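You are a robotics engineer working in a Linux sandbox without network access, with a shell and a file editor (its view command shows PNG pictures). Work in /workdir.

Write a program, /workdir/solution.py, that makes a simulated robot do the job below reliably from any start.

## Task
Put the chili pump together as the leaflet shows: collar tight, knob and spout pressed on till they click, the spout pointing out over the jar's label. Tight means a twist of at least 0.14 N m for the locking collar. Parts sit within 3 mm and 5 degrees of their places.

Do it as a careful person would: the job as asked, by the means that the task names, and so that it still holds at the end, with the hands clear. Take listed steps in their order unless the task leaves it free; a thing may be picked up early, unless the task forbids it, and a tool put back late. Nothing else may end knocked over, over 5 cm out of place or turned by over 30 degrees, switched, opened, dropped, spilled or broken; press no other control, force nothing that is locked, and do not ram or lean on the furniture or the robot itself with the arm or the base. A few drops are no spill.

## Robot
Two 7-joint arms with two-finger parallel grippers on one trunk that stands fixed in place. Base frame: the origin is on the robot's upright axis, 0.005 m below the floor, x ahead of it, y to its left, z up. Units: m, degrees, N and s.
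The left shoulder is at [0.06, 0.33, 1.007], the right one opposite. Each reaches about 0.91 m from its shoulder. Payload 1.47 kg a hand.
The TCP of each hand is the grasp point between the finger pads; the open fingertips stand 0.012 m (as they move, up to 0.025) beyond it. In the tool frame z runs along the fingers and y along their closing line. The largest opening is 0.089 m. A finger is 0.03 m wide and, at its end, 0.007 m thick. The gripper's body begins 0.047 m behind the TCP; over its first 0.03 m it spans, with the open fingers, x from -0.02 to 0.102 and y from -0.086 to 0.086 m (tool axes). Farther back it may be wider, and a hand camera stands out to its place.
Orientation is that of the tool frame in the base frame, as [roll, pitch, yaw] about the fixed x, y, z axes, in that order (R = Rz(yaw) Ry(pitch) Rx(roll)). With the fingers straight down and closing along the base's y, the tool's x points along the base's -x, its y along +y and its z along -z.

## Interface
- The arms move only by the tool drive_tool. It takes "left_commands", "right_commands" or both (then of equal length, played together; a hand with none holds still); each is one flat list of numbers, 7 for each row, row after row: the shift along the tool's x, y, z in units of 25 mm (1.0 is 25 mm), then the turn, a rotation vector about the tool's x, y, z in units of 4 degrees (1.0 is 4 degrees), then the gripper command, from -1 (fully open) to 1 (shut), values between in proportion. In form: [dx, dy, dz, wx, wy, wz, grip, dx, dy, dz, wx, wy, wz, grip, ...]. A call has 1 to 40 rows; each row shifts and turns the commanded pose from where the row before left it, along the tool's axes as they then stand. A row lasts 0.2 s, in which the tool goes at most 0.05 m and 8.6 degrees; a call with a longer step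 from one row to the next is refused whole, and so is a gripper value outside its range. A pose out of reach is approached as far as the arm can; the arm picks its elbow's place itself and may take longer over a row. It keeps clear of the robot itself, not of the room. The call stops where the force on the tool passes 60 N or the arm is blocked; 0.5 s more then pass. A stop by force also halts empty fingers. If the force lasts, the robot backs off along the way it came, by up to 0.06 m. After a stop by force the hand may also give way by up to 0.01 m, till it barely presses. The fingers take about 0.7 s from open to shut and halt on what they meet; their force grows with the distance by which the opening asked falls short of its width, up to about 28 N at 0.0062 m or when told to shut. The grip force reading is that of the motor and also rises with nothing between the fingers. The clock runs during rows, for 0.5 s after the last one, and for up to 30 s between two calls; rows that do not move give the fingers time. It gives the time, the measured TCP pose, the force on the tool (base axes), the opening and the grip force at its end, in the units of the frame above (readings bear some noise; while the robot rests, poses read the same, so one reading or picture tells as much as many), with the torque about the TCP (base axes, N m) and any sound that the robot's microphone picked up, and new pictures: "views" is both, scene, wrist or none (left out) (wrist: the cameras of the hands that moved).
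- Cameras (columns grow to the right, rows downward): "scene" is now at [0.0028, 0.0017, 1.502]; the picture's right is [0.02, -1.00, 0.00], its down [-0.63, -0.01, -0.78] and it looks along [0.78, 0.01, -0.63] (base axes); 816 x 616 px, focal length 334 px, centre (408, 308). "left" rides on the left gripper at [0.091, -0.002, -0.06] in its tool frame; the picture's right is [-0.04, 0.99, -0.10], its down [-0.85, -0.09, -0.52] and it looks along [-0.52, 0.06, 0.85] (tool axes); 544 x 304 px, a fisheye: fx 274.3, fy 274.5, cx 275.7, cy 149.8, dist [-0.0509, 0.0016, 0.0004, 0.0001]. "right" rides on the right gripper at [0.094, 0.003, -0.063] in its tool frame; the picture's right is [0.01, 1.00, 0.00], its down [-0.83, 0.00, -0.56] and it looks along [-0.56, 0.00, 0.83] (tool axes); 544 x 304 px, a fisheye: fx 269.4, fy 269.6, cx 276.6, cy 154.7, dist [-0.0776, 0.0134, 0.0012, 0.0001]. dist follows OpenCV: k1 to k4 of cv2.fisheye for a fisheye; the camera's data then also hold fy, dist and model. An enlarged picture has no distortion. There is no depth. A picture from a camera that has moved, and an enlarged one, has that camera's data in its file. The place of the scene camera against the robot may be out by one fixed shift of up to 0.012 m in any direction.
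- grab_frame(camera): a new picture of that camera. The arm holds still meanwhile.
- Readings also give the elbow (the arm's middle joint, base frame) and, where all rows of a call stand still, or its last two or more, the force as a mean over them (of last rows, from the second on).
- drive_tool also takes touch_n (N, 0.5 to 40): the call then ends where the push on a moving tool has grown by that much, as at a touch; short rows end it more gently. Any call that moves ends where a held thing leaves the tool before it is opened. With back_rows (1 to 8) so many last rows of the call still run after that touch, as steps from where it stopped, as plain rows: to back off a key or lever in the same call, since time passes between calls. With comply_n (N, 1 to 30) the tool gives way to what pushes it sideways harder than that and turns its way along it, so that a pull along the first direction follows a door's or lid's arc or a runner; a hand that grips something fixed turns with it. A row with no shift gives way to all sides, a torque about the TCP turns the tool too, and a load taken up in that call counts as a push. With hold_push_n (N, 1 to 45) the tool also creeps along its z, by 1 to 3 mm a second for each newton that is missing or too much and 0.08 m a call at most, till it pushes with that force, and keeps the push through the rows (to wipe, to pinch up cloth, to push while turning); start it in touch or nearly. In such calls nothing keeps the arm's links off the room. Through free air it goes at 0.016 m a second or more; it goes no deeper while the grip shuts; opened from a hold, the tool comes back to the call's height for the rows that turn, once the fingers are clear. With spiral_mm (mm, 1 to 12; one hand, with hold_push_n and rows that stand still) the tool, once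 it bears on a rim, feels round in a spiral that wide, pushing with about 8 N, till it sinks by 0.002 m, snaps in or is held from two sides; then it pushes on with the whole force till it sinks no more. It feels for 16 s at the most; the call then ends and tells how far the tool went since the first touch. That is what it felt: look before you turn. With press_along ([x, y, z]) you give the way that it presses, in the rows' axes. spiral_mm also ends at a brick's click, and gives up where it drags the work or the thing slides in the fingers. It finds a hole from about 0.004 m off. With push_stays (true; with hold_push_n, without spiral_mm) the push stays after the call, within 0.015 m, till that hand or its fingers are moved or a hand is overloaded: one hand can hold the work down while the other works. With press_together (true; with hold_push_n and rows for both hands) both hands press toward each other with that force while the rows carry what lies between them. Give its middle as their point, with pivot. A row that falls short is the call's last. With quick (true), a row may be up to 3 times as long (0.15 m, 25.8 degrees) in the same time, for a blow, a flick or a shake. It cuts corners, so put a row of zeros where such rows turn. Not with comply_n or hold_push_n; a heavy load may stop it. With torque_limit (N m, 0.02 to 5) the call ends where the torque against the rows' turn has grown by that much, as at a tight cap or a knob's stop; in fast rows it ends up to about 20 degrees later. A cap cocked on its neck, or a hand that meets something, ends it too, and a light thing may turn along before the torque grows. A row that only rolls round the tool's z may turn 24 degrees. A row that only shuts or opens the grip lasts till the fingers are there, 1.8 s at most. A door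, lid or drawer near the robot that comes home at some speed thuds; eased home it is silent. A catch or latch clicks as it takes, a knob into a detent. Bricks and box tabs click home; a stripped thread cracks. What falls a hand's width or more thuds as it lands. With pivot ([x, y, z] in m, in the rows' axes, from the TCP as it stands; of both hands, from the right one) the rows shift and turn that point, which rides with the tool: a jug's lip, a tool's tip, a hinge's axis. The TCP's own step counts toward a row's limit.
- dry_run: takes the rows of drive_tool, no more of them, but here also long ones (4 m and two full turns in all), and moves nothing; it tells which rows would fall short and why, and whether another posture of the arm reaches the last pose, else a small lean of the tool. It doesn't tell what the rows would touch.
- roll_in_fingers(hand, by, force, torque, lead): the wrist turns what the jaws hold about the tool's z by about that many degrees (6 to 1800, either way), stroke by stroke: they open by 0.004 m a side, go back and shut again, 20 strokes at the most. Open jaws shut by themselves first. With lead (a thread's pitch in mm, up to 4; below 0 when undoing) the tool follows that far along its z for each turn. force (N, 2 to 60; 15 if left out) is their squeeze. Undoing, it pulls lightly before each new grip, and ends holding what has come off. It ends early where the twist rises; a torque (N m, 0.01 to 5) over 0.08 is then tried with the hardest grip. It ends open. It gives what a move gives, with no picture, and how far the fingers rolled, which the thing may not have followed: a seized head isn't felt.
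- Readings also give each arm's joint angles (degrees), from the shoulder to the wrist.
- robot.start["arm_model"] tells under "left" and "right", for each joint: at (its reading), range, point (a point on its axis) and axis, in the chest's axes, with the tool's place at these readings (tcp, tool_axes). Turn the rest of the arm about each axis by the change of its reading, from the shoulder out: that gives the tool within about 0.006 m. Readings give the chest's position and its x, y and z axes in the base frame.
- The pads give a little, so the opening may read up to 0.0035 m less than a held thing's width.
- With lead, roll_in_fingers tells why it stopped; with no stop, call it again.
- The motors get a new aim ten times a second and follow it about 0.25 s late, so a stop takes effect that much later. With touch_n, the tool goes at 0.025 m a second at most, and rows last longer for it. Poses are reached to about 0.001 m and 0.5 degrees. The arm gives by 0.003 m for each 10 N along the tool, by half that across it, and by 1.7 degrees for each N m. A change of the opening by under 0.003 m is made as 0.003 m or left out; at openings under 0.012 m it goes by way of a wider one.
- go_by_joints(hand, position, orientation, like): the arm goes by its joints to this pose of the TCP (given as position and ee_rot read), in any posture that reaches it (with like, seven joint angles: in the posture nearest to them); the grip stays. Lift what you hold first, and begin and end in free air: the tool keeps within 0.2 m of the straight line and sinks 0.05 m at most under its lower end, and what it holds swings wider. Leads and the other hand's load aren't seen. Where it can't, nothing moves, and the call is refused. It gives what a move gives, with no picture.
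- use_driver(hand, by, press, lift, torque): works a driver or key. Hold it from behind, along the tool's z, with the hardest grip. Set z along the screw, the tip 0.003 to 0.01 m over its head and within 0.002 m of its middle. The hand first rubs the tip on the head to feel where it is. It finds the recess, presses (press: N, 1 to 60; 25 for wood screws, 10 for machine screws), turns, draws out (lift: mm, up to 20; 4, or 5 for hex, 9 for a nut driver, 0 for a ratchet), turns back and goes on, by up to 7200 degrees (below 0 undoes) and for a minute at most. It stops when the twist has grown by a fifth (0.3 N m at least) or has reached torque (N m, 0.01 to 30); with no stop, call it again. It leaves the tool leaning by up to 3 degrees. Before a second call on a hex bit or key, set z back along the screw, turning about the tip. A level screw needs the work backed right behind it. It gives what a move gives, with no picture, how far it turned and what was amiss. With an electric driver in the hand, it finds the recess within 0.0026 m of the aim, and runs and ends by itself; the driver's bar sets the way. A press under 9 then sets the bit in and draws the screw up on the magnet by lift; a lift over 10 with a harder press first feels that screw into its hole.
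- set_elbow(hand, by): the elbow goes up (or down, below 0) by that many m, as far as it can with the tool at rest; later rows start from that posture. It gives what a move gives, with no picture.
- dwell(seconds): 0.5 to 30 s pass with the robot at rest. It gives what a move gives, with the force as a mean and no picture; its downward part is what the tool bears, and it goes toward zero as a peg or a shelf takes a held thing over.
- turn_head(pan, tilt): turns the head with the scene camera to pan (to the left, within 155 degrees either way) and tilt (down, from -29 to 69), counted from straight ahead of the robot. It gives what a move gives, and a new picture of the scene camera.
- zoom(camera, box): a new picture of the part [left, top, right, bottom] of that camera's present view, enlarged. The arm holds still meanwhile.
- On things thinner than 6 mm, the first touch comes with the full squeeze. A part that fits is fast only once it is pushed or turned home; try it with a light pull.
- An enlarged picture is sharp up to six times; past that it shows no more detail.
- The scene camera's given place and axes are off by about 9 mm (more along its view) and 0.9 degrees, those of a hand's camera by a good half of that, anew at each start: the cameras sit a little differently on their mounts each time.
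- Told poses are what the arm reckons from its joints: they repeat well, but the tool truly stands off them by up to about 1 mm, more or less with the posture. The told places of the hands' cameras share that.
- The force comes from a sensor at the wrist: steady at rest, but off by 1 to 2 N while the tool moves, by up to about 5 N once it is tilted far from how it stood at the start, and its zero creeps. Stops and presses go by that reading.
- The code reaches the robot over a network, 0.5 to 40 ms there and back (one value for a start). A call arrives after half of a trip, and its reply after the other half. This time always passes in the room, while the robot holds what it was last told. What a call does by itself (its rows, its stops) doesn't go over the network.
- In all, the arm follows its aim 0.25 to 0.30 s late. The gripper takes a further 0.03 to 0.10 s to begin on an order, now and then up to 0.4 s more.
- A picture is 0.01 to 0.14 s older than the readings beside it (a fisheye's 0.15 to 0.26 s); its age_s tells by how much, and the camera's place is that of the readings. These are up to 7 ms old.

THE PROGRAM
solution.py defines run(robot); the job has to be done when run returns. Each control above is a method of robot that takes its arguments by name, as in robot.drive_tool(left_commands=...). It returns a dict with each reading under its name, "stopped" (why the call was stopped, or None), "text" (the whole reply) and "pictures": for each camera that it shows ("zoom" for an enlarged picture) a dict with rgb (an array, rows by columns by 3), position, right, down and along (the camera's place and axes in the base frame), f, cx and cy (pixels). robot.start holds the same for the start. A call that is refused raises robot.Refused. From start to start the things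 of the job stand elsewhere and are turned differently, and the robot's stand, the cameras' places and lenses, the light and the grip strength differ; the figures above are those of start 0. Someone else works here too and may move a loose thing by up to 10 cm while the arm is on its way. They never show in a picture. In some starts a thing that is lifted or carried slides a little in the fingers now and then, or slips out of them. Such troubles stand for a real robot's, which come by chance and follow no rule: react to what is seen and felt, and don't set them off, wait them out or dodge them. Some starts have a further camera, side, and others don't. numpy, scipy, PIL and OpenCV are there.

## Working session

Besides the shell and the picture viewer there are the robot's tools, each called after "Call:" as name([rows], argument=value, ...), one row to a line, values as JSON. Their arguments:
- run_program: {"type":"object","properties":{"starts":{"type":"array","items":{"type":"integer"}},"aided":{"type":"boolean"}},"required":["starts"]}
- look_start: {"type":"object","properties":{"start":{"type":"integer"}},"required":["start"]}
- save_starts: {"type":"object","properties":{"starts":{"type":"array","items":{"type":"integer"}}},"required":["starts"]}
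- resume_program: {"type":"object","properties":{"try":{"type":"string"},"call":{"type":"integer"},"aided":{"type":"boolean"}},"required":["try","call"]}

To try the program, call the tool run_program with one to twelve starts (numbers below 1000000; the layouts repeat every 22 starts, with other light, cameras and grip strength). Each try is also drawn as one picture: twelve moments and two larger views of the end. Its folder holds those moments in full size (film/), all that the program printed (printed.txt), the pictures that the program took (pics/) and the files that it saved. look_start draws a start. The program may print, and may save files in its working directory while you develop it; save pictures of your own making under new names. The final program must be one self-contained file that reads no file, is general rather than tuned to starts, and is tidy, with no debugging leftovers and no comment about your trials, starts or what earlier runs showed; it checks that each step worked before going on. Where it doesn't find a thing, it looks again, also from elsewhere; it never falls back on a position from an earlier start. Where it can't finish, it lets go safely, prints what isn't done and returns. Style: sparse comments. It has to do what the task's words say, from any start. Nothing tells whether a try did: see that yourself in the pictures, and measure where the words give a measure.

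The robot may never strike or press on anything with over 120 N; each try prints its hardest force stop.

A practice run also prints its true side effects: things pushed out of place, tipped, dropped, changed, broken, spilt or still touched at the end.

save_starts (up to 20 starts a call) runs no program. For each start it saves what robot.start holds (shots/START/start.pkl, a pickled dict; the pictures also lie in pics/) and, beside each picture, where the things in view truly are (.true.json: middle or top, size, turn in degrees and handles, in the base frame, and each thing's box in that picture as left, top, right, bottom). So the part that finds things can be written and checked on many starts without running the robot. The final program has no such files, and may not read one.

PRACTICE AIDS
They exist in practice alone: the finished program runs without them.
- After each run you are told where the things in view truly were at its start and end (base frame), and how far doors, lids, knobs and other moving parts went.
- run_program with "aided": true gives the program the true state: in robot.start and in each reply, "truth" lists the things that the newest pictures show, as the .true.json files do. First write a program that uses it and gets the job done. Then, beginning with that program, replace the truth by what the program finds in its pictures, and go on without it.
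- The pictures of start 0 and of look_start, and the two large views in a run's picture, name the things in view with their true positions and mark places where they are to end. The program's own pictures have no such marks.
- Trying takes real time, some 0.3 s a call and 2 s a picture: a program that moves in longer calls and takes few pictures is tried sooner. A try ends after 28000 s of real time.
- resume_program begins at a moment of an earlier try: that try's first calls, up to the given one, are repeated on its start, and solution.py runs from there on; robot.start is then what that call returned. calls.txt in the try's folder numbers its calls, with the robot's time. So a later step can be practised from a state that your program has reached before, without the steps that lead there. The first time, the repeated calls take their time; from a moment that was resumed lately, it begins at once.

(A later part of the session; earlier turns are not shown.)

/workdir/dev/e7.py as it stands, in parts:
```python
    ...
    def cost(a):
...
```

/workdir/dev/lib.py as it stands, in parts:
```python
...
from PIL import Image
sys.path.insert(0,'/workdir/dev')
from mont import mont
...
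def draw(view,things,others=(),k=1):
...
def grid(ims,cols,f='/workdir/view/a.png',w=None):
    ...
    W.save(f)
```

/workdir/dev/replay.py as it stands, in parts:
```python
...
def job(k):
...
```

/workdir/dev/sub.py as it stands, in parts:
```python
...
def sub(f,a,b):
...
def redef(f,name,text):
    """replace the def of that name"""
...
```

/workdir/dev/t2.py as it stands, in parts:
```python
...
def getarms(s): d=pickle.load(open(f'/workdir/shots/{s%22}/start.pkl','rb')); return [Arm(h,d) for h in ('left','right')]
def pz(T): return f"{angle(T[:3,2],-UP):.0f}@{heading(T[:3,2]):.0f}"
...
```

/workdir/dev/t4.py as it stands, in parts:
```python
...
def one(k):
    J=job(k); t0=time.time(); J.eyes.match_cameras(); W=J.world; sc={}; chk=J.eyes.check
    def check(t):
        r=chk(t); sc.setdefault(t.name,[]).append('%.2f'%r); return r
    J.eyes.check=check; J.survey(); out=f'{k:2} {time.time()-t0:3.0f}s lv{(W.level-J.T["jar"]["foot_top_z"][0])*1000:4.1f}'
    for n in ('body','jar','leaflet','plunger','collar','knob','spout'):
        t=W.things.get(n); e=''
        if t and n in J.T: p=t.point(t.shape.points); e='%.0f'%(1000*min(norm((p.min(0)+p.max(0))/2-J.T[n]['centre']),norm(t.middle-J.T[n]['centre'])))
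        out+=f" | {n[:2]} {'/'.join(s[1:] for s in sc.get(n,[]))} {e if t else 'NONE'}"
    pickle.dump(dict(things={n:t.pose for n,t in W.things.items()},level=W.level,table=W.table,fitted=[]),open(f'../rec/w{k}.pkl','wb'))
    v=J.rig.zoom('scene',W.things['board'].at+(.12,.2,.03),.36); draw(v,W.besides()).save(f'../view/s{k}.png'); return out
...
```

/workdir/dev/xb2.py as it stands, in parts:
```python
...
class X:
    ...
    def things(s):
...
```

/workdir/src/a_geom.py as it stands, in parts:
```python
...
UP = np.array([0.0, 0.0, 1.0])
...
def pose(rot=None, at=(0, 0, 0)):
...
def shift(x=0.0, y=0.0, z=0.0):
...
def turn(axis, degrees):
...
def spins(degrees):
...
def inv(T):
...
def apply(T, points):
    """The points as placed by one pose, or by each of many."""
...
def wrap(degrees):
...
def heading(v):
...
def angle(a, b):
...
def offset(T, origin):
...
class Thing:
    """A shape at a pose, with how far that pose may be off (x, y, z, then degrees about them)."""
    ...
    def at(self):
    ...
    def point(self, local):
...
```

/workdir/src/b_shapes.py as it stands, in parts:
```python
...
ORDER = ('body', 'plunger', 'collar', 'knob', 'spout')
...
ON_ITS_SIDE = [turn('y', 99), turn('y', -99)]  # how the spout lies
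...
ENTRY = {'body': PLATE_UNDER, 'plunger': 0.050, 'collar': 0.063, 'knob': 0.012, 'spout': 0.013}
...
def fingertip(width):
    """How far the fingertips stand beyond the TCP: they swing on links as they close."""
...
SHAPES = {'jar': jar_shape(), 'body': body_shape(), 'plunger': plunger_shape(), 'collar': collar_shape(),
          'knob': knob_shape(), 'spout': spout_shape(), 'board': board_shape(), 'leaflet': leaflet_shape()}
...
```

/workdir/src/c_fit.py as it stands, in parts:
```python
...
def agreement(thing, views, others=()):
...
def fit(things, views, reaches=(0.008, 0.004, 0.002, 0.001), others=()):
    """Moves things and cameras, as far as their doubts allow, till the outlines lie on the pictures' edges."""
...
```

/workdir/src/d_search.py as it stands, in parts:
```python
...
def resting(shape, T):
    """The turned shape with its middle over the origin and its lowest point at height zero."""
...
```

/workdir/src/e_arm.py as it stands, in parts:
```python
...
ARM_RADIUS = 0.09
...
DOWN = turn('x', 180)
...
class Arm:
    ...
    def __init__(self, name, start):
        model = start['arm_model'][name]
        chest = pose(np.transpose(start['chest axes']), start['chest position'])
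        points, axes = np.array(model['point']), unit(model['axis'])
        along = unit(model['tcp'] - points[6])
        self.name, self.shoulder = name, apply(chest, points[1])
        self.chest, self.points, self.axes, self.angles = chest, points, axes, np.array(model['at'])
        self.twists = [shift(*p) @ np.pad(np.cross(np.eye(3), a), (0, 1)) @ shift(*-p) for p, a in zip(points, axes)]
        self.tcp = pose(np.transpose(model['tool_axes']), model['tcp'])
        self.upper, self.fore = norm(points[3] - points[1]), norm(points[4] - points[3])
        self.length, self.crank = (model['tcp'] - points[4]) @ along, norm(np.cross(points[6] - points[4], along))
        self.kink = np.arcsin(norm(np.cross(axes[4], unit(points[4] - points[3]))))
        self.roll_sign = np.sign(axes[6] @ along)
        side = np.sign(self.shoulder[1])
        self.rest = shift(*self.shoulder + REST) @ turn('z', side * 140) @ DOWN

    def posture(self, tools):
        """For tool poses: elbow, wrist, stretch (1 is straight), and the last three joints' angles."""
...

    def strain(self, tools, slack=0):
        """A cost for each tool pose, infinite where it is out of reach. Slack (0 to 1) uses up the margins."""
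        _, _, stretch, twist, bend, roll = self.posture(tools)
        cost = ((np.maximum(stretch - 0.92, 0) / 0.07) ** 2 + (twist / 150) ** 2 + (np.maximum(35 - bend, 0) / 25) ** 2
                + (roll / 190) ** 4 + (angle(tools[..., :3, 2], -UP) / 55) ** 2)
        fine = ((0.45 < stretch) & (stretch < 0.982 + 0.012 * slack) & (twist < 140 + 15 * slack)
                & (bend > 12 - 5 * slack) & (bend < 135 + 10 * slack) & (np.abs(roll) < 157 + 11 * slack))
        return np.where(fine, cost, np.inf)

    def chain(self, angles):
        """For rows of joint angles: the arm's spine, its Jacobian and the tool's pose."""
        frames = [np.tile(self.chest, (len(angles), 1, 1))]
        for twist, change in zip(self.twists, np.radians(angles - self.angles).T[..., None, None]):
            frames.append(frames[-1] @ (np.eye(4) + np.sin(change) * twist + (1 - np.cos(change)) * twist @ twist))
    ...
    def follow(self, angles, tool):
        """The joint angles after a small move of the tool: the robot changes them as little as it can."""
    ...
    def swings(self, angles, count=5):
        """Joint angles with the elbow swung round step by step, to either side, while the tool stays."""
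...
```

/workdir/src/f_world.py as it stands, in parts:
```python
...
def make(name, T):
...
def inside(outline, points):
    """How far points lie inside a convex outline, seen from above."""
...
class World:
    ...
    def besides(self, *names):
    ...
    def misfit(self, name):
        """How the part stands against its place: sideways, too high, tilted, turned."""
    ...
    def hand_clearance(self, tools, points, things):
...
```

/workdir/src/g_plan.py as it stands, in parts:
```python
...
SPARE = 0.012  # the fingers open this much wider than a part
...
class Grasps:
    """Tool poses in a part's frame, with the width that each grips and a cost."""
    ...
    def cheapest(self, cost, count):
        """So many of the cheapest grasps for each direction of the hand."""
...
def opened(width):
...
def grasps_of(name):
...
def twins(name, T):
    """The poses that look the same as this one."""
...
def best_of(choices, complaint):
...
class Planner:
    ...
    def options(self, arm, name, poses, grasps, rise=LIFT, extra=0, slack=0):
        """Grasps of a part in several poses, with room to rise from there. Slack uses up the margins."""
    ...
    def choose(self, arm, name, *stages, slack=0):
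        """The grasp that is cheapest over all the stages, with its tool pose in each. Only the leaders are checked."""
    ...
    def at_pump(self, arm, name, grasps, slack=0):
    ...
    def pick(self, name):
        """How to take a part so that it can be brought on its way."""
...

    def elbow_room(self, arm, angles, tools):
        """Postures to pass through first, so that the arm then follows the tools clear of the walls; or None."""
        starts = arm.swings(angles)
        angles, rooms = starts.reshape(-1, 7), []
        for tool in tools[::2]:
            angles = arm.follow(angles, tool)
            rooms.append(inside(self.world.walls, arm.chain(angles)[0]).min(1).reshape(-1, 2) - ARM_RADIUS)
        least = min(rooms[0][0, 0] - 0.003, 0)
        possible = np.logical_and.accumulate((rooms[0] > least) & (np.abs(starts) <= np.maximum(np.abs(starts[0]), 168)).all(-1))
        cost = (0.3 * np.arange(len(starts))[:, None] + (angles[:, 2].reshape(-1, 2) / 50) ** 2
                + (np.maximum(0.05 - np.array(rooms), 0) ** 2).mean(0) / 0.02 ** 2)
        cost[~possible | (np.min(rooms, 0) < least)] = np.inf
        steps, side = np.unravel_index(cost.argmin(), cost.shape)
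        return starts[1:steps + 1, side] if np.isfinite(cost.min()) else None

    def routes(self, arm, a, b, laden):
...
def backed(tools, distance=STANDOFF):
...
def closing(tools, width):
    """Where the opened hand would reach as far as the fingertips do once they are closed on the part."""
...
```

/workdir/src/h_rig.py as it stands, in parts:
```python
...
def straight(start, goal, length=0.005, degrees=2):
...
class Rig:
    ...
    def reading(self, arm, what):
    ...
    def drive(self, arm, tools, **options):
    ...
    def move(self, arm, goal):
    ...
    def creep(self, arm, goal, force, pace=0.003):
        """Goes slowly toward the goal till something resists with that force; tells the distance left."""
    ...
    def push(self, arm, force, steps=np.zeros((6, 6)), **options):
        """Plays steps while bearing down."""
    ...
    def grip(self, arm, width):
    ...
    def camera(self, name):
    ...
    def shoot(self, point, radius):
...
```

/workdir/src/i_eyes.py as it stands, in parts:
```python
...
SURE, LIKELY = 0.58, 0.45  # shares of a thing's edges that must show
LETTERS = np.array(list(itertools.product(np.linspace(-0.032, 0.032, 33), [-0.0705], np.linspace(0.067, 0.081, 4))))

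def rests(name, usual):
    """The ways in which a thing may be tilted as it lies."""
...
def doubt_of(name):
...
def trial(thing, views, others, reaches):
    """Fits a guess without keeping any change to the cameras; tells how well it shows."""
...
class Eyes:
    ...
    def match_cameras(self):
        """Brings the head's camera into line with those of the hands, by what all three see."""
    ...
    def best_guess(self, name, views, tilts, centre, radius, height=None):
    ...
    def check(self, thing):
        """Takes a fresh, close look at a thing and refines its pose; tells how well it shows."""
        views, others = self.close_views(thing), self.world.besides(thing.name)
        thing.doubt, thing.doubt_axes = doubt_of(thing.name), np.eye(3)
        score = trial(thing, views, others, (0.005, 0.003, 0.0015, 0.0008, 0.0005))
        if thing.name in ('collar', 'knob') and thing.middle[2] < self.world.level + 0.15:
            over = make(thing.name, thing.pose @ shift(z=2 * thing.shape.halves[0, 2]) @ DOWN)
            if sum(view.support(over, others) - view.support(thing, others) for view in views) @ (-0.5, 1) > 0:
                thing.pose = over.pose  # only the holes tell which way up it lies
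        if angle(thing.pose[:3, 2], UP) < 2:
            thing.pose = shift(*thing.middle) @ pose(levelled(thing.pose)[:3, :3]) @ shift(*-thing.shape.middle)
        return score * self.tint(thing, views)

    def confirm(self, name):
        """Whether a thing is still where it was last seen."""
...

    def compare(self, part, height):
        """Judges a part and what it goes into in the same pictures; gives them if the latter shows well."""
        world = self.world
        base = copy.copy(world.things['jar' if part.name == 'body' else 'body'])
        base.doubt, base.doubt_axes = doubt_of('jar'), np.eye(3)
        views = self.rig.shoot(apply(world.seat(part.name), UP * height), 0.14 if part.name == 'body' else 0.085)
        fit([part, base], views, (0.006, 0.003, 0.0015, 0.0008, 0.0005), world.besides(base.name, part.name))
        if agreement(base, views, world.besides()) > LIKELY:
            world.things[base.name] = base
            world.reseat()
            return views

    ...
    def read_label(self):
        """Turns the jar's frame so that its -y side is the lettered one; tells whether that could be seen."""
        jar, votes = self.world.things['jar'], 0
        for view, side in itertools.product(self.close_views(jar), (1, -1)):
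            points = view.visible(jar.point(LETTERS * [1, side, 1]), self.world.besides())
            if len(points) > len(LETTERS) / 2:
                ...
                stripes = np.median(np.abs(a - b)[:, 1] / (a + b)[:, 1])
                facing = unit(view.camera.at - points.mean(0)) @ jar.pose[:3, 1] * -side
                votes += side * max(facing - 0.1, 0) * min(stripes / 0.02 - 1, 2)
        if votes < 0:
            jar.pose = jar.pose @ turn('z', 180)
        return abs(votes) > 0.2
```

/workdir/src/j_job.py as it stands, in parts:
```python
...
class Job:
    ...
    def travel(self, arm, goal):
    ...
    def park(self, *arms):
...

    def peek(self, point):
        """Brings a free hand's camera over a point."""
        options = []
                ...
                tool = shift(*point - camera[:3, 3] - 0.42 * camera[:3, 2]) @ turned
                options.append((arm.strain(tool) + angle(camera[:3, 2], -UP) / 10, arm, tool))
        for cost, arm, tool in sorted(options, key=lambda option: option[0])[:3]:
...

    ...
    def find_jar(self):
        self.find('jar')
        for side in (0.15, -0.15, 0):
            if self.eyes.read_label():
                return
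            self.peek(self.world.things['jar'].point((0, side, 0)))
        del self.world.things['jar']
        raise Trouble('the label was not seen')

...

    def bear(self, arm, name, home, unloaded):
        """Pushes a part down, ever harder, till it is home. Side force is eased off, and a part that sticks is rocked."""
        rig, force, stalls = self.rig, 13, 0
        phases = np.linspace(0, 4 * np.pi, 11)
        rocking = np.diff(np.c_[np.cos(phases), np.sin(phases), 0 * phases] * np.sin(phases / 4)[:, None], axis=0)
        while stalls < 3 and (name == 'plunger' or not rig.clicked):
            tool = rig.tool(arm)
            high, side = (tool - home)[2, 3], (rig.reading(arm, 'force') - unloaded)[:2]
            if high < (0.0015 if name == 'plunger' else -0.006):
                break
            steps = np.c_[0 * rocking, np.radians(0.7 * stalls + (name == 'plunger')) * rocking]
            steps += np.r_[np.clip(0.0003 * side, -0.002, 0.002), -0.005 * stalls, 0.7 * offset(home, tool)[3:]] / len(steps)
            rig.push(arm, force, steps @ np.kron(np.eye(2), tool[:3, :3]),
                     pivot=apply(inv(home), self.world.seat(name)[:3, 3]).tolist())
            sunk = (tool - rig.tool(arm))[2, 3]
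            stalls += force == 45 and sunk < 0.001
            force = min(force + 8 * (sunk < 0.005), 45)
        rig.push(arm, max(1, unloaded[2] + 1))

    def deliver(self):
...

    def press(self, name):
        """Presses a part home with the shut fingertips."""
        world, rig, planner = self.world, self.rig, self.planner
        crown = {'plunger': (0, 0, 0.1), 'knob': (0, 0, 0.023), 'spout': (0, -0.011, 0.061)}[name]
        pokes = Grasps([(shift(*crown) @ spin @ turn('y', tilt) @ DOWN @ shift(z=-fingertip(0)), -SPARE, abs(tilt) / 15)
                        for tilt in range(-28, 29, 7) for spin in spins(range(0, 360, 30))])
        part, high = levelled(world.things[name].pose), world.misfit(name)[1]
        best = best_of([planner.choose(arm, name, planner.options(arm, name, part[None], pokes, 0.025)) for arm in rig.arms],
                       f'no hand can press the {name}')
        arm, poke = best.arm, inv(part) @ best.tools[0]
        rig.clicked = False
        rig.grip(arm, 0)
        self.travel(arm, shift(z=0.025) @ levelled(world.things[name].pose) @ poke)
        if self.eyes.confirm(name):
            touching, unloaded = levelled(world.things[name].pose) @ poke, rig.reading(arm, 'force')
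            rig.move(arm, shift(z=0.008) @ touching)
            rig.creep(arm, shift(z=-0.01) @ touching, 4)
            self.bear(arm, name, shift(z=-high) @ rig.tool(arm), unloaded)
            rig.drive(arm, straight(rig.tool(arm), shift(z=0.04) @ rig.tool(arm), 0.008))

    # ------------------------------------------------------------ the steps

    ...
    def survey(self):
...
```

```bash
cd /workdir/dev && cat > /tmp/e.py <<'E'
import sys; sys.path.insert(0,'/workdir/dev')
from sub import *
sub('i',"votes += side * max(facing - 0.1, 0) * min(stripes / 0.02 - 1, 2)","votes += side * max(facing - 0.15, 0) * min(stripes / 0.014 - 1, 2)")
sub('i',"return abs(votes) > 0.2","return abs(votes) > 0.15")
sub('i',"""        score = trial(thing, views, others, (0.005, 0.003, 0.0015, 0.0008, 0.0005))
""","""        fit([thing], views, CLOSING_IN, others)
        score = agreement(thing, views, others)
""")
sub('i',"fit([part, base], views, (0.006, 0.003, 0.0015, 0.0008, 0.0005),","fit([part, base], views, CLOSING_IN,")
sub('i',"LETTERS = ","CLOSING_IN = (0.0055, 0.003, 0.0015, 0.0008, 0.0005)\nLETTERS = ")
sub('i','''    def compare(self, part, height):''','''    def gauge(self, name):
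        """Finds how deep a part sits in its place: it may have slid in the fingers as it was pushed."""
        world = self.world
        poses = [world.things[name].pose] + [shift(z=high) @ world.seat(name) for high in np.arange(0, ENTRY[name], 0.005)]
        guesses = [Thing(name, SHAPES[name], T, doubt_of(name)) for T in poses]
        views = self.rig.shoot(guesses[-1].middle, 0.085)
        world.things[name] = max(guesses, key=lambda guess: trial(guess, views, world.besides(), CLOSING_IN))

    def compare(self, part, height):''')
sub('j','''        world = self.world
        if self.eyes.confirm(name):
            return
        self.park(*self.rig.arms)
        if self.eyes.confirm(name):
            return
''','''        world = self.world
        for _ in range(2):
            if name in ORDER[1:] and name in world.things and world.misfit(name)[0] < 0.01:
                self.eyes.gauge(name)
            if self.eyes.confirm(name):
                return
            self.park(*self.rig.arms)
''')
sub('j','''    def peek(self, point):
        """Brings a free hand's camera over a point."""''','''    def peek(self, point, along=-UP):
        """Lets a free hand's camera look at a point, about along that direction."""''')
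sub('j',"angle(camera[:3, 2], -UP) / 10","angle(camera[:3, 2], along) / 10")
sub('j','''        for side in (0.15, -0.15, 0):
            if self.eyes.read_label():
                return
            self.peek(self.world.things['jar'].point((0, side, 0)))
''','''        jar = self.world.things['jar']
        along = jar.pose[:3, 1] * np.sign(jar.pose[:3, 1] @ jar.at)
        for side in (1, -1, 0):
            if self.eyes.read_label():
                return
            self.peek(jar.middle, side * along - UP)
''')
redef('j','bear','''    def bear(self, arm, name, home, unloaded):
        """Pushes a part down, ever harder, till it is home. The arm is kept in line as it bends; a part that sticks is rocked."""
        rig, seat, force, stalls, bent = self.rig, self.world.seat(name), 13, 0, np.zeros(6)
        phases = np.linspace(0, 4 * np.pi, 11)
        rocking = np.diff(np.c_[np.cos(phases), np.sin(phases), 0 * phases] * np.sin(phases / 4)[:, None], axis=0)
        axes, pivot = np.kron(np.eye(2), home[:3, :3]), (inv(home) @ seat)[:3, 3].tolist()
        while stalls < 3 and (name == 'plunger' or not rig.clicked):
            tool = rig.tool(arm)
            if (tool - home)[2, 3] < (0.0015 if name == 'plunger' else -0.006):
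                break
            mend = 0.7 * offset(seat, tool @ inv(home) @ seat) * [1, 1, 0, 1, 1, 1]
            mend[:2] += np.clip(0.0003 * (rig.reading(arm, 'force') - unloaded)[:2], -0.002, 0.002)
            steps = np.c_[0 * rocking - 0.0005 * stalls * UP, np.radians(0.7 * stalls + (name == 'plunger')) * rocking]
            rig.push(arm, force, (steps + mend / len(steps)) @ axes, pivot=pivot)
            sunk, bent = (tool - rig.tool(arm))[2, 3], bent + mend
            stalls += force == 45 and sunk < 0.001
            force = min(force + 8 * int(sunk < 0.005), 45)
        rig.push(arm, max(1, unloaded[2] + 1), np.outer((0.35, 0.3, 0.2, 0.1, 0.05, 0), -bent) @ axes, pivot=pivot)
''')
redef('j','press','''    def press(self, name):
        """Presses a part home with the shut fingertips."""
        world, rig, planner = self.world, self.rig, self.planner
        crown = shift(*{'plunger': (0, 0, 0.1), 'knob': (0, 0, 0.023), 'spout': (0, -0.011, 0.061)}[name])
        pokes = Grasps([(spin @ turn('y', tilt) @ DOWN @ shift(z=-fingertip(0)), -SPARE, abs(tilt) / 15)
                        for tilt in range(-28, 29, 7) for spin in spins(range(0, 360, 30))])
        top = pose(at=(world.things[name].pose @ crown)[:3, 3])
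        best = best_of([planner.choose(arm, name, planner.options(arm, name, top[None], pokes, 0.025)) for arm in rig.arms],
                       f'no hand can press the {name}')
        arm, poke = best.arm, inv(top) @ best.tools[0]
        rig.clicked = False
        rig.grip(arm, 0)
        self.travel(arm, shift(z=0.025) @ top @ poke)
        part = world.things[name]
        if self.eyes.compare(part, crown[2, 3]):
            top, unloaded = (part.pose @ crown)[:3, 3], rig.reading(arm, 'force')
            rig.move(arm, shift(*top + 0.008 * UP) @ poke)
            rig.creep(arm, shift(*top - 0.01 * UP) @ poke, 4)
            self.bear(arm, name, shift(*(world.seat(name) @ crown)[:3, 3] - top) @ rig.tool(arm), unloaded)
            rig.drive(arm, straight(rig.tool(arm), shift(z=0.04) @ rig.tool(arm), 0.008))
''')
E
python /tmp/e.py; python - <<'E'
import re
s=open('/workdir/dev/t4.py').read()
s=s.replace("J.eyes.check=check; J.survey();","J.eyes.check=check; J.find_jar=lambda:0; J.survey(); jar=W.things['jar']; jar.pose=jar.pose@turn('z',180*(abs(wrap(heading(jar.pose[:3,0])-J.T['jar']['yaw']))>90));")
open('/workdir/dev/t4.py','w').write(s)
E
cat > /tmp/f.py <<'E'
import sys; sys.path.insert(0,'/workdir/dev')
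from replay import *
for k in range(22):
    if k==20: continue
    w=pickle.load(open(f'/workdir/rec/w{k}.pkl','rb')); T=pickle.load(open(f'/workdir/rec/{k}.pkl','rb'))['truth']
    P=w['things']['jar']; w['things']['jar']=P@turn('z',180*(abs(wrap(heading(P[:3,0])-T['jar']['yaw']))>90)); pickle.dump(w,open(f'/workdir/rec/w{k}.pkl','wb'))
E
python /tmp/f.py; cat t2.py; time python t2.py 2 6 7 8 9 11 12
```

```text
from lib import *
import time
def loadworld(f):
    w=pickle.load(open(f,'rb')); W=World(); W.things={n:make(n,T) for n,T in w['things'].items()}; W.table,W.fitted=w['table'],list(w['fitted']); W.walls=W.table[W.table[:,2]<0]; W.w=w; return W
def world(s):
    W=loadworld(f'../rec/w{s}.pkl'); T=pickle.load(open(f'../rec/{s}.pkl','rb'))['truth']; T['board']=T['jar']
    for n,t in W.things.items():
        if 0: t.pose=shift(z=T[n]['foot_top_z'][0]-t.point(t.shape.points)[:,2].min())@t.pose
    return W
def getarms(s): d=pickle.load(open(f'/workdir/shots/{s%22}/start.pkl','rb')); return [Arm(h,d) for h in ('left','right')]
def pz(T): return f"{angle(T[:3,2],-UP):.0f}@{heading(T[:3,2]):.0f}"
def one(a):
    s,flip=a
    arms=getarms(s); W=world(s); P=Planner(W,arms); out=f'{s:2}'
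    for n in ORDER:
        t0=time.time()
        if n in PARTS:
         out+=f' |{n[:2]}'
         if flip: t=W.things[n]; t.pose=shift(*t.middle[:2],W.level+BOARD_TOP*(W.past_board(t.middle[None])[0]<.01))@resting(t.shape,pose(t.pose[:3,:3])@turn('y',flip if n!='spout' else 162*np.sign(-t.pose[2,0])))
         try:
          for k in range(6):
            c=P.pick(n); arm,tool,w=c.arm,c.tools[0],c.width; L=Load(arm,n,inv(W.things[n].pose)@tool,w); t2,on=P.place(L); T=t2@inv(L.grasp)
            out+=f" {arm.name[0]}{'T' if w==.01 else ''} {pz(tool)}>{pz(t2)} ({c.cost:.1f})"
            if n=='spout' and T[2,2]<-.8:
                out+='TOP'; a=angle(T[:3,2],UP); T=shift(*apply(T,SHAPES[n].middle)[:2],apply(T,SHAPES[n].points)[:,2].min())@resting(SHAPES[n],pose(T[:3,:3])@turn('y',(99-a)*np.sign(-T[2,0])))
            elif n in ROUND and not on:
                a=np.degrees(np.arctan2(-T[2,0],T[2,2])); T=shift(*apply(T,SHAPES[n].middle)[:2],apply(T,SHAPES[n].points)[:,2].min())@resting(SHAPES[n],pose(T[:3,:3])@turn('y',round(a/90)*90-a))
            W.things[n].pose=T
            if on: break
            out+=str(T[:2,3].round(2))
          out+=f' {time.time()-t0:.0f}s'
         except Trouble as e: out+=' FAIL '+str(e)[:12]
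        W.things[n].pose=W.seat(n); W.fitted.append(n)
    return out
if __name__=='__main__':
  PARTS=os.environ.get('P',' '.join(ORDER)).split()
  for n in PARTS: grasps_of(n)
  import multiprocessing as mp
  with mp.Pool(2) as P:
    for o in P.imap(one,[(k,int(os.environ.get('F',0))) for k in [int(a) for a in sys.argv[1:]] or [k for k in range(22) if os.path.exists(f'../rec/w{k}.pkl')]]): print(o,flush=True)
 2 |bo l 10@72>10@-62 (2.9) 0s |pl l 30@-15>30@5 (0.6) 0s |co l 10@-30>10@-10 (0.4) 1s |kn l 10@-0>10@-10 (0.4) 1s |sp rT 16@88>9@75 (17.1)[ 0.65 -0.38] r 31@-105>70@-90 (12.2)TOP[ 0.7  -0.39] r 9@90>9@15 (5.9)[ 0.69 -0.03] l 29@15>70@-40 (3.6) 44s
 6 |bo l 10@-73>10@28 (0.1) 0s |pl l 20@-30>20@-18 (0.3) 1s |co r 30@60>30@42 (1.5) 0s |kn l 0@-21>0@132 (0.3) 1s |sp r 23@103>24@-114 (8.4)[ 0.69 -0.42] r 29@-75>70@27 (4.0) 16s
 7 |bo l 10@-74>10@46 (0.1) 0s |pl r 20@45>20@31 (0.5) 0s |co r 10@31>30@15 (0.5) 0s |kn l 20@-45>20@-15 (0.6) 1s |sp r 15@105>15@175 (6.5)[ 0.66 -0.43] r 49@-90>50@45 (4.1) 21s
 8 |bo l 0@27>0@-120 (0.1) 0s |pl l 0@-142>0@-120 (0.0) 1s |co l 6@17>20@31 (0.2) 0s |kn l 0@-10>0@-120 (0.1) 1s |sp FAIL no hand can 
 9 |bo l 20@-55>20@-65 (8.5)[0.79 0.37] l 20@75>20@-60 (0.9) 14s |pl l 30@-30>30@-30 (1.5) 0s |co l 20@-30>20@-15 (0.8) 0s |kn l 20@-30>20@-15 (0.9) 0s |sp r 1@152>1@-105 (13.9)[ 0.67 -0.43] r 31@-105>70@-75 (12.0)TOP[ 0.71 -0.43] r 1@-75>1@105 (5.6)[ 0.68 -0.1 ] l 29@-75>70@-60 (3.3) 30s
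11 |bo r 20@95>20@-35 (3.0) 0s |pl r 10@-15>10@36 (0.2) 1s |co l 10@-15>10@-25 (0.5) 1s |kn r 10@60>10@36 (0.3) 0s |sp r 2@-46>1@-105 (5.4)[ 0.72 -0.14] r 49@75>50@126 (3.7) 20s
12 |bo l 10@-97>10@64 (0.2) 0s |pl l 20@-30>20@-12 (0.3) 0s |co l 10@-45>10@-12 (0.4) 1s |kn l 28@-15>30@3 (1.5) 0s |sp r 2@-66>1@105 (5.3)[ 0.71 -0.32] r 29@-75>70@63 (3.8) 15s
real	1m40.145s
user	2m43.438s
sys	0m10.387s
```

```bash
cd /workdir/dev && cat > /tmp/f.py <<'E'
import sys; sys.path.insert(0,'/workdir/dev')
from t2 import *
s=8; arms=getarms(s); W=world(s); P=Planner(W,arms)
for n in ORDER[:-1]: W.things[n].pose=W.seat(n); W.fitted.append(n)
print(list(W.things), W.walls, W.things['spout'].at, W.things['board'].at, pickle.load(open(f'/workdir/shots/8/start.pkl','rb'))['arm_model']['left']['range'])
g=grasps_of('spout')
for arm in arms:
    o=P.options(arm,'spout',twins('spout',W.things['spout'].pose),g); print(arm.name,'picks',np.isfinite(o.cost).sum())
    o=P.at_pump(arm,'spout',g); ok=np.isfinite(o.cost[0]); print(arm.name,ok.sum(), sorted({pz(T) for T in o.tools[0][ok]}))
arm=arms[0]; seat=W.seat('spout')
for az in (0,15,30,-15,-30,180,195,165):
  for tilt in (40,50,60,70):
    for fl in (0,180):
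        T=seat@shift(z=.012)@turn('z',az)@turn('y',tilt)@DOWN@shift(z=-.02)@turn('z',fl)
        e,w,st,tw,b,r=arm.posture(T); 
        if T[0,2]>0 and fl==0 or az==0: print(az,fl,pz(T),w.round(2),f'{st:.2f} tw{tw:.0f} b{b:.0f} r{r:.0f}',inside(W.walls,np.array([e,w])).round(2))
E
python /tmp/f.py; ls ../runs/034_start8/film | tail -3
```

```text
['board', 'body', 'jar', 'plunger', 'collar', 'knob', 'spout'] [[-0.225   0.9744 -0.6964]
 [ 0.9744  0.225  -1.2958]
 [ 0.225  -0.9744 -0.5604]] [ 0.7231 -0.0037  0.7582] [0.5993 0.1655 0.7402] [[-175.0, 175.0], [-116.0, 118.0], [-175.0, 175.0], [-3.0, 181.0], [-175.0, 175.0], [-95.0, 178.0], [-175.0, 175.0]]
left picks 252
left 316 ['0@-120', '10@-75', '10@108', '20@-74', '20@107', '30@-148', '30@-74', '30@107', '40@-133', '40@-74', '40@107', '50@107', '60@107', '70@107']
right picks 232
right 0 []
0 0 40@17 [0.41 0.42 1.14] 0.59 tw7 b10 r6 [0.39 0.38]
0 180 40@17 [0.41 0.42 1.14] 0.59 tw7 b10 r-174 [0.39 0.38]
0 0 50@17 [0.38 0.38 1.11] 0.52 tw132 b8 r-14 [0.39 0.41]
0 180 50@17 [0.38 0.38 1.11] 0.52 tw132 b8 r166 [0.39 0.41]
0 0 60@17 [0.33 0.39 1.08] 0.45 tw172 b21 r4 [0.39 0.39]
0 180 60@17 [0.33 0.39 1.08] 0.45 tw172 b21 r-176 [0.39 0.39]
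0 0 70@17 [0.3  0.38 1.05] 0.39 tw173 b39 r3 [0.39 0.39]
0 180 70@17 [0.3  0.38 1.05] 0.39 tw173 b39 r-177 [0.39 0.39]
15 0 40@32 [0.37 0.43 1.12] 0.52 tw57 b11 r58 [0.39 0.36]
15 0 50@32 [0.36 0.4  1.1 ] 0.49 tw112 b15 r37 [0.39 0.39]
15 0 60@32 [0.33 0.37 1.08] 0.44 tw134 b28 r27 [0.39 0.41]
15 0 70@32 [0.32 0.35 1.05] 0.40 tw141 b45 r19 [0.39 0.43]
30 0 40@47 [0.36 0.38 1.1 ] 0.49 tw71 b24 r76 [0.39 0.41]
30 0 50@47 [0.35 0.36 1.09] 0.47 tw93 b30 r54 [0.39 0.43]
30 0 60@47 [0.35 0.33 1.07] 0.45 tw107 b41 r39 [0.39 0.45]
30 0 70@47 [0.34 0.3  1.04] 0.43 tw114 b54 r28 [0.4  0.48]
-15 0 40@1 [0.4  0.4  1.13] 0.56 tw37 b10 r-35 [0.39 0.4 ]
-15 0 50@2 [0.36 0.41 1.11] 0.51 tw116 b12 r-22 [0.39 0.38]
-15 0 60@2 [0.33 0.41 1.08] 0.44 tw146 b25 r-20 [0.39 0.37]
-15 0 70@2 [0.3  0.42 1.05] 0.39 tw153 b42 r-14 [0.39 0.35]
-30 0 40@-14 [0.35 0.41 1.1 ] 0.49 tw73 b19 r-76 [0.39 0.38]
-30 0 50@-13 [0.34 0.43 1.09] 0.47 tw100 b25 r-52 [0.39 0.36]
-30 0 60@-13 [0.31 0.45 1.07] 0.44 tw116 b36 r-36 [0.38 0.33]
-30 0 70@-13 [0.29 0.46 1.04] 0.42 tw124 b51 r-25 [0.38 0.31]
09_327s.png
10_408s.png
11_503s.png
```

View /workdir/runs/034_start8/film.png

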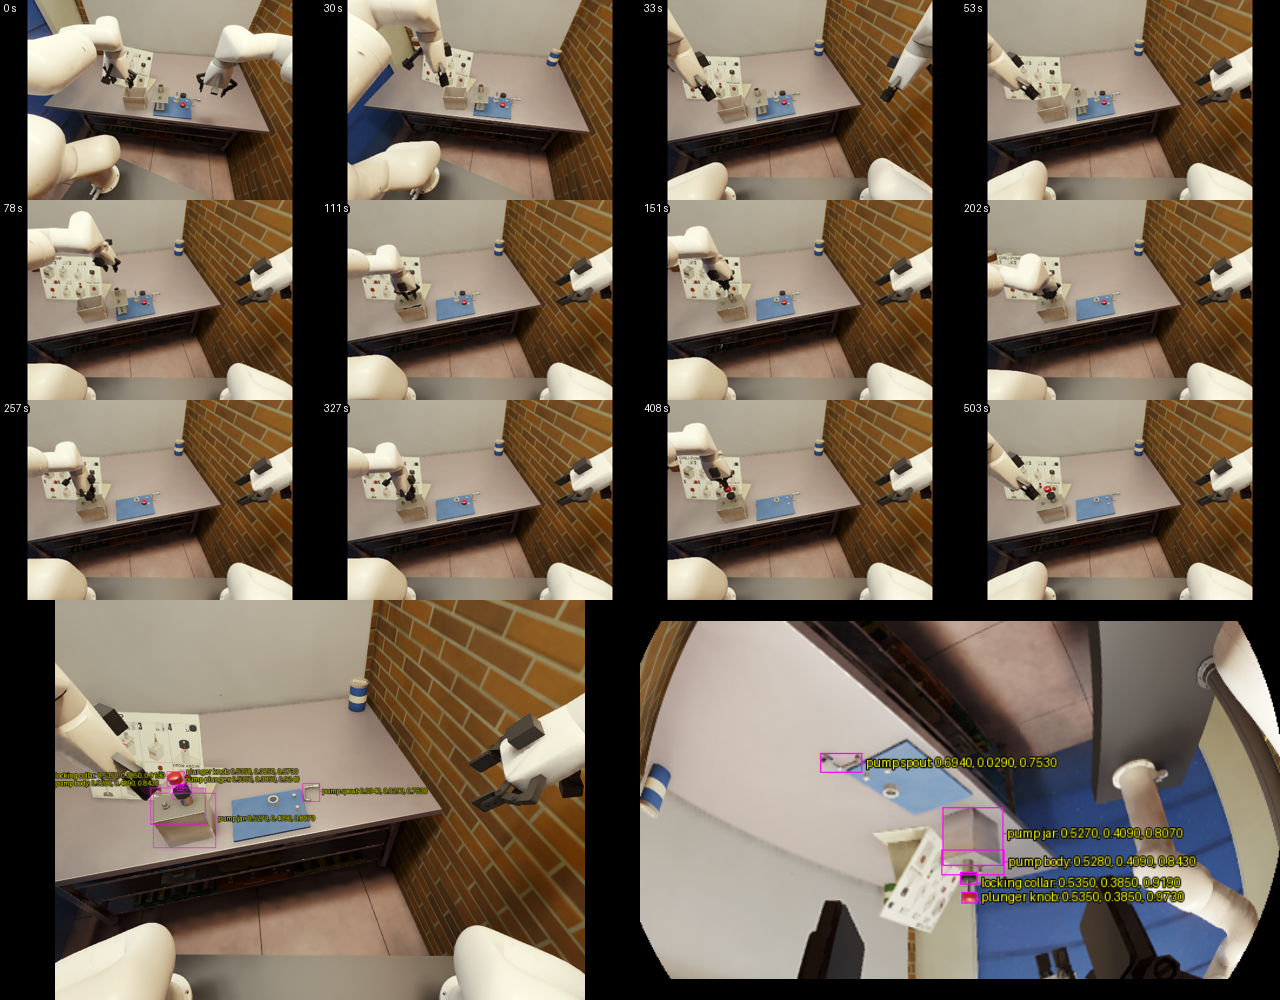

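```bash
cd /workdir/dev && cat > /tmp/e.py <<'E'
import sys; sys.path.insert(0,'/workdir/dev')
from sub import *
sub('e',"cost = ((np.maximum(stretch - 0.92, 0) / 0.07) ** 2 + (twist / 150) ** 2 + (np.maximum(35 - bend, 0) / 25) ** 2\n                + (roll","cost = ((np.maximum(stretch - 0.92, 0) / 0.07) ** 2 + (np.maximum(0.5 - stretch, 0) / 0.12) ** 2 + (twist / 150) ** 2\n                + (np.maximum(35 - bend, 0) / 25) ** 2 + (roll")
sub('e',"(0.45 < stretch)","(0.36 - 0.08 * slack < stretch)")
E
python /tmp/e.py; P=spout python t2.py 8; grep leaflet ../runs/034_start8/log.txt | cut -c1-150; grep -h 'check -> leaflet' ../runs/034_start*/log.txt | cut -c1-100; cat > /tmp/f.py <<'E'
import sys; sys.path.insert(0,'/workdir/dev')
from replay import *
k=8; J=job(k); J.eyes.match_cameras(); W=J.world
for n,T in pickle.load(open(f'../rec/w{k}.pkl','rb'))['things'].items(): W.things[n]=make(n,T)
c=np.r_[W.things['board'].at[:2],W.level]; r=0.17+2*SHAPES['leaflet'].radius
views=J.rig.shoot(c,r); s,t=J.eyes.best_guess('leaflet',views,rests('leaflet',True),c,1.4*r); print(s,t.pose)
grid([draw(v,[t]) for v in views],3,w=600)
E
python /tmp/f.py
```

```text
 8 |sp FAIL no hand can 
  54.2  best_guess -> leaflet 1 0.74 2.8s
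  54.2  check -> leaflet 0.66 [0.6603 0.6066 0.7441] lean 0.0@20 x@-92.8  d005 0.1s
  55.1  check -> leaflet 0.74 [0.7865 0.3587 0.747 ] lean 0.0@15 x@-96.6  d005 0.1s
  54.5  check -> leaflet 0.75 [0.7354 0.4383 0.7356] lean 0.0@51 x@-78.9  d005 0.1s
  57.4  check -> leaflet 0.71 [0.8695 0.3827 0.7472] lean 0.0@27 x@-106.2  d005 0.1s
  67.3  check -> leaflet 0.70 [0.8186 0.1223 0.7416] lean 0.0@5 x@-120.1  d005 0.1s
  71.3  check -> leaflet 0.73 [0.8845 0.3867 0.7439] lean 0.0@21 x@-107.0  d005 0.1s
  71.0  check -> leaflet 0.72 [0.7911 0.3628 0.741 ] lean 0.0@23 x@-91.5  d005 0.1s
  67.1  check -> leaflet 0.74 [0.7844 0.3841 0.7458] lean 0.0@17 x@-95.0  d005 0.1s
  54.2  check -> leaflet 0.66 [0.6603 0.6066 0.7441] lean 0.0@20 x@-92.8  d005 0.1s
0.6278010688533852 [[-0.0513  0.9987 -0.0055  0.6599]
 [-0.9987 -0.0513 -0.0019  0.6057]
 [-0.0022  0.0054  1.      0.7451]
 [ 0.      0.      0.      1.    ]]
```

View /workdir/view/a.png

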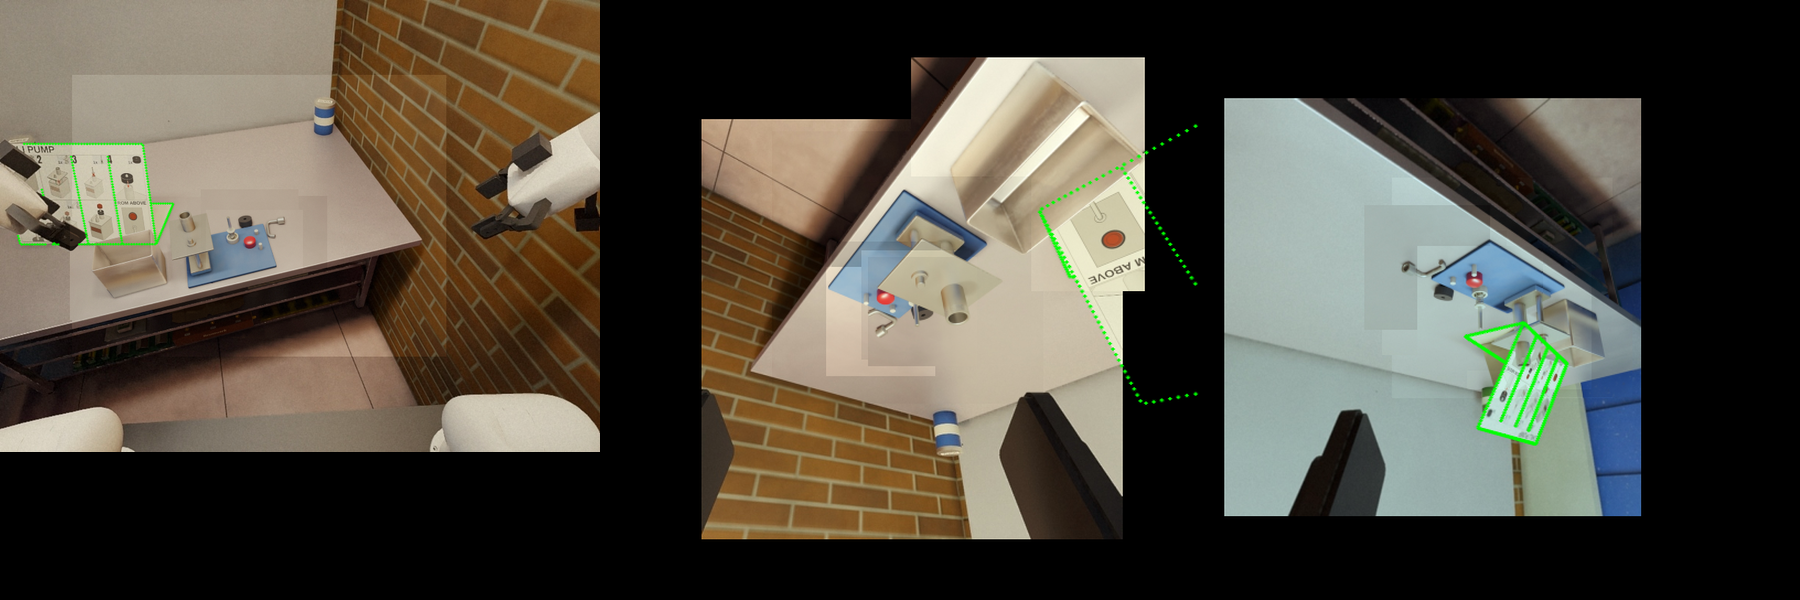

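```bash
cd /workdir/dev && cat > /tmp/f.py <<'E'
import sys; sys.path.insert(0,'/workdir/dev')
from t2 import *
w=pickle.load(open('../rec/w8.pkl','rb')); w['things']['leaflet']=pickle.load(open(sorted(glob.glob('../runs/034_start8/w*pick.pkl'))[0],'rb'))['things']['leaflet']; pickle.dump(w,open('../rec/w8.pkl','wb'))
s=8; arms=getarms(s); W=world(s); P=Planner(W,arms)
for n in ORDER[:-1]: W.things[n].pose=W.seat(n); W.fitted.append(n)
g=grasps_of('spout'); arm=arms[0]; seat=W.seat('spout')
stances=np.array([resting(SHAPES['spout'],t) for t in ON_ITS_SIDE])
low = np.array([apply(stances @ closing(a, b), opened(b).corners)[..., 2].min(1).max() for a, b in zip(g.poses, g.widths)])
g=g.cheapest(np.where(low>.002,g.costs,np.inf),1)
o=P.at_pump(arm,'spout',g)
for T,w,c in zip(o.tools[0],g.widths,o.cost[0]):
    if T[0,2]>0 and T[2,2]<-.1:
        e,wr,st,tw,b,r=arm.posture(T); 
        print(pz(T),w,f'{st:.2f} tw{tw:.0f} b{b:.0f} r{r:.0f}', np.round([arm.strain(T),arm.strain(shift(z=.029)@T,.2),arm.strain(backed(T),.4)],1),'%.4f'%W.hand_clearance(T[None],opened(w).points,W.besides('spout'))[0],c)
E
python /tmp/f.py
```

```text
70@17 0.022 0.39 tw173 b39 r-177 [inf inf inf] 0.0024 inf
80@17 0.022 0.35 tw174 b60 r-178 [inf inf inf] 0.0017 inf
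80@32 0.022 0.36 tw143 b65 r-169 [inf inf inf] -0.0027 inf
80@2 0.022 0.35 tw154 b63 r172 [inf inf inf] -0.0027 inf
80@2 0.022 0.35 tw154 b63 r-8 [inf inf inf] -0.0027 inf
80@32 0.022 0.36 tw143 b65 r11 [inf 4.4 inf] -0.0027 inf
80@17 0.022 0.35 tw174 b60 r2 [inf inf inf] 0.0017 inf
70@17 0.022 0.39 tw173 b39 r3 [inf inf inf] 0.0024 inf
60@17 0.022 0.44 tw172 b23 r4 [inf inf inf] -0.0024 inf
50@17 0.022 0.51 tw145 b8 r-7 [inf inf inf] -0.0008 inf
40@17 0.022 0.58 tw10 b9 r4 [inf 1.3 1.8] -0.0011 inf
```

```bash
cd /workdir/dev && cat > /tmp/e.py <<'E'
import sys; sys.path.insert(0,'/workdir/dev')
from sub import *
redef('e','strain','''    def strain(self, tools, slack=0):
        """A cost for each tool pose, infinite where it is out of reach. Slack (0 to 1) uses up the margins."""
        _, _, stretch, twist, bend, roll = self.posture(tools)
        excesses = [(stretch - 0.92) / 0.07, (0.5 - stretch) / 0.12, twist / 150, (twist - 125) / 25, (35 - bend) / 25,
                    (roll / 190) ** 2, angle(tools[..., :3, 2], -UP) / 55]
        fine = ((0.35 - 0.15 * min(slack, 0.5) < stretch) & (stretch < 0.982 + 0.012 * slack)
                & (bend > 12 - 5 * slack) & (bend < 135 + 10 * slack) & (np.abs(roll) < 157 + 11 * slack))
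        return np.where(fine, (np.maximum(excesses, 0) ** 2).sum(0), np.inf)

    def leeway(self, angles):
        """How far the joints are from the nearest end of a range."""
        return np.minimum(angles - self.ranges[:, 0], self.ranges[:, 1] - angles).min(-1)
''')
sub('e',"        self.chest, self.points, self.axes, self.angles = chest, points, axes, np.array(model['at'])\n",
"        self.chest, self.points, self.axes = chest, points, axes\n        self.angles, self.ranges = np.array(model['at']), np.array(model['range'])\n")
redef('g','elbow_room','''    def elbow_room(self, arm, angles, tools):
        """Postures to pass through first, so that the arm then follows the tools within its ranges and clear of the walls."""
        starts = arm.swings(angles)
        track = [starts.reshape(-1, 7)]
        for tool in tools[::2]:
            track.append(arm.follow(track[-1], tool))
        rooms = inside(self.world.walls, arm.chain(np.vstack(track))[0]).min(1).reshape(len(track), -1, 2) - ARM_RADIUS
        leeways = arm.leeway(np.array(track)).reshape(rooms.shape)
        fine = (rooms > min(rooms[0, 0, 0] - 0.003, 0)) & (leeways > -8)
        possible = np.logical_and.accumulate(fine[0] & (leeways[0] >= min(leeways[0, 0, 0], 7))) & fine.all(0)
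        cost = (0.3 * np.arange(len(starts))[:, None] + (track[-1][:, 2].reshape(-1, 2) / 50) ** 2
                + (np.maximum(0.05 - rooms, 0) ** 2).mean(0) / 0.02 ** 2 + (np.maximum(15 - leeways[-1], 0) / 6) ** 2)
        steps, side = np.unravel_index(np.where(possible, cost, np.inf).argmin(), cost.shape)
        return starts[1:steps + 1, side] if possible.any() else None
''')
E
python /tmp/e.py; P=spout python t2.py 8; cat why.py
```

```text
 8 |sp l 39@-89>60@17 (9.2) 8s
from t2 import *
import collections
def why(W,arm,angles,start,goal,points,things,upright,*a):
    P=Planner(W,[arm]); tr=globals()['traced']; seen=[]
    def traced(k,u):
        t=tr(k,u); seen.append((k,t)); return t
    Planner.way.__globals__['traced']=traced
    try: r=P.way(arm,angles,start,goal,points,things,upright,*a); print('OK',len(seen),len(r[0]))
    except Trouble: print('none')
    print('angles',angles,'start',np.round(arm.posture(start)[2:],3),'goal',np.round(arm.posture(goal)[2:],3),'ends',W.hand_clearance(np.array([start,goal]),points,things))
    rng=lambda m:''.join('x' if b.any() else '.' for b in np.array_split(m,24))
    for k,t in seen[:3]+seen[3::max(1,len(seen)//12)]:
        _,_,st,tw,be,ro=arm.posture(t); c=W.hand_clearance(t,points,things)
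        print(f"up{k[1,2]-k[0,2]:.2f} pull{norm(k[1,:2]-k[0,:2]):.2f} spin{k[-1,6]-k[0,6]:4.0f} n{len(t)}",rng(np.isinf(arm.strain(t,1))),rng(~W.forearm_clear(arm,t,things)),rng(c<.022),f"st {st.min():.2f}-{st.max():.3f} tw {tw.max():.0f} be {be.min():.0f}-{be.max():.0f} ro {abs(ro).max():.0f} c {c.min():.3f}")
if __name__=='__main__':
    d=glob.glob(f'/workdir/runs/{sys.argv[1]}')[0]; s=int(d.split('start')[-1]); W=loadworld(f'{d}/w{sys.argv[2]}_way.pkl'); n,angles,start,goal,points,names,a=pickle.load(open(f'{d}/y{sys.argv[2]}.pkl','rb'))
    why(W,getarms(s)[n=='right'],angles,start,goal,points,[W.things[k] for k in names if k in W.things],*a)
```

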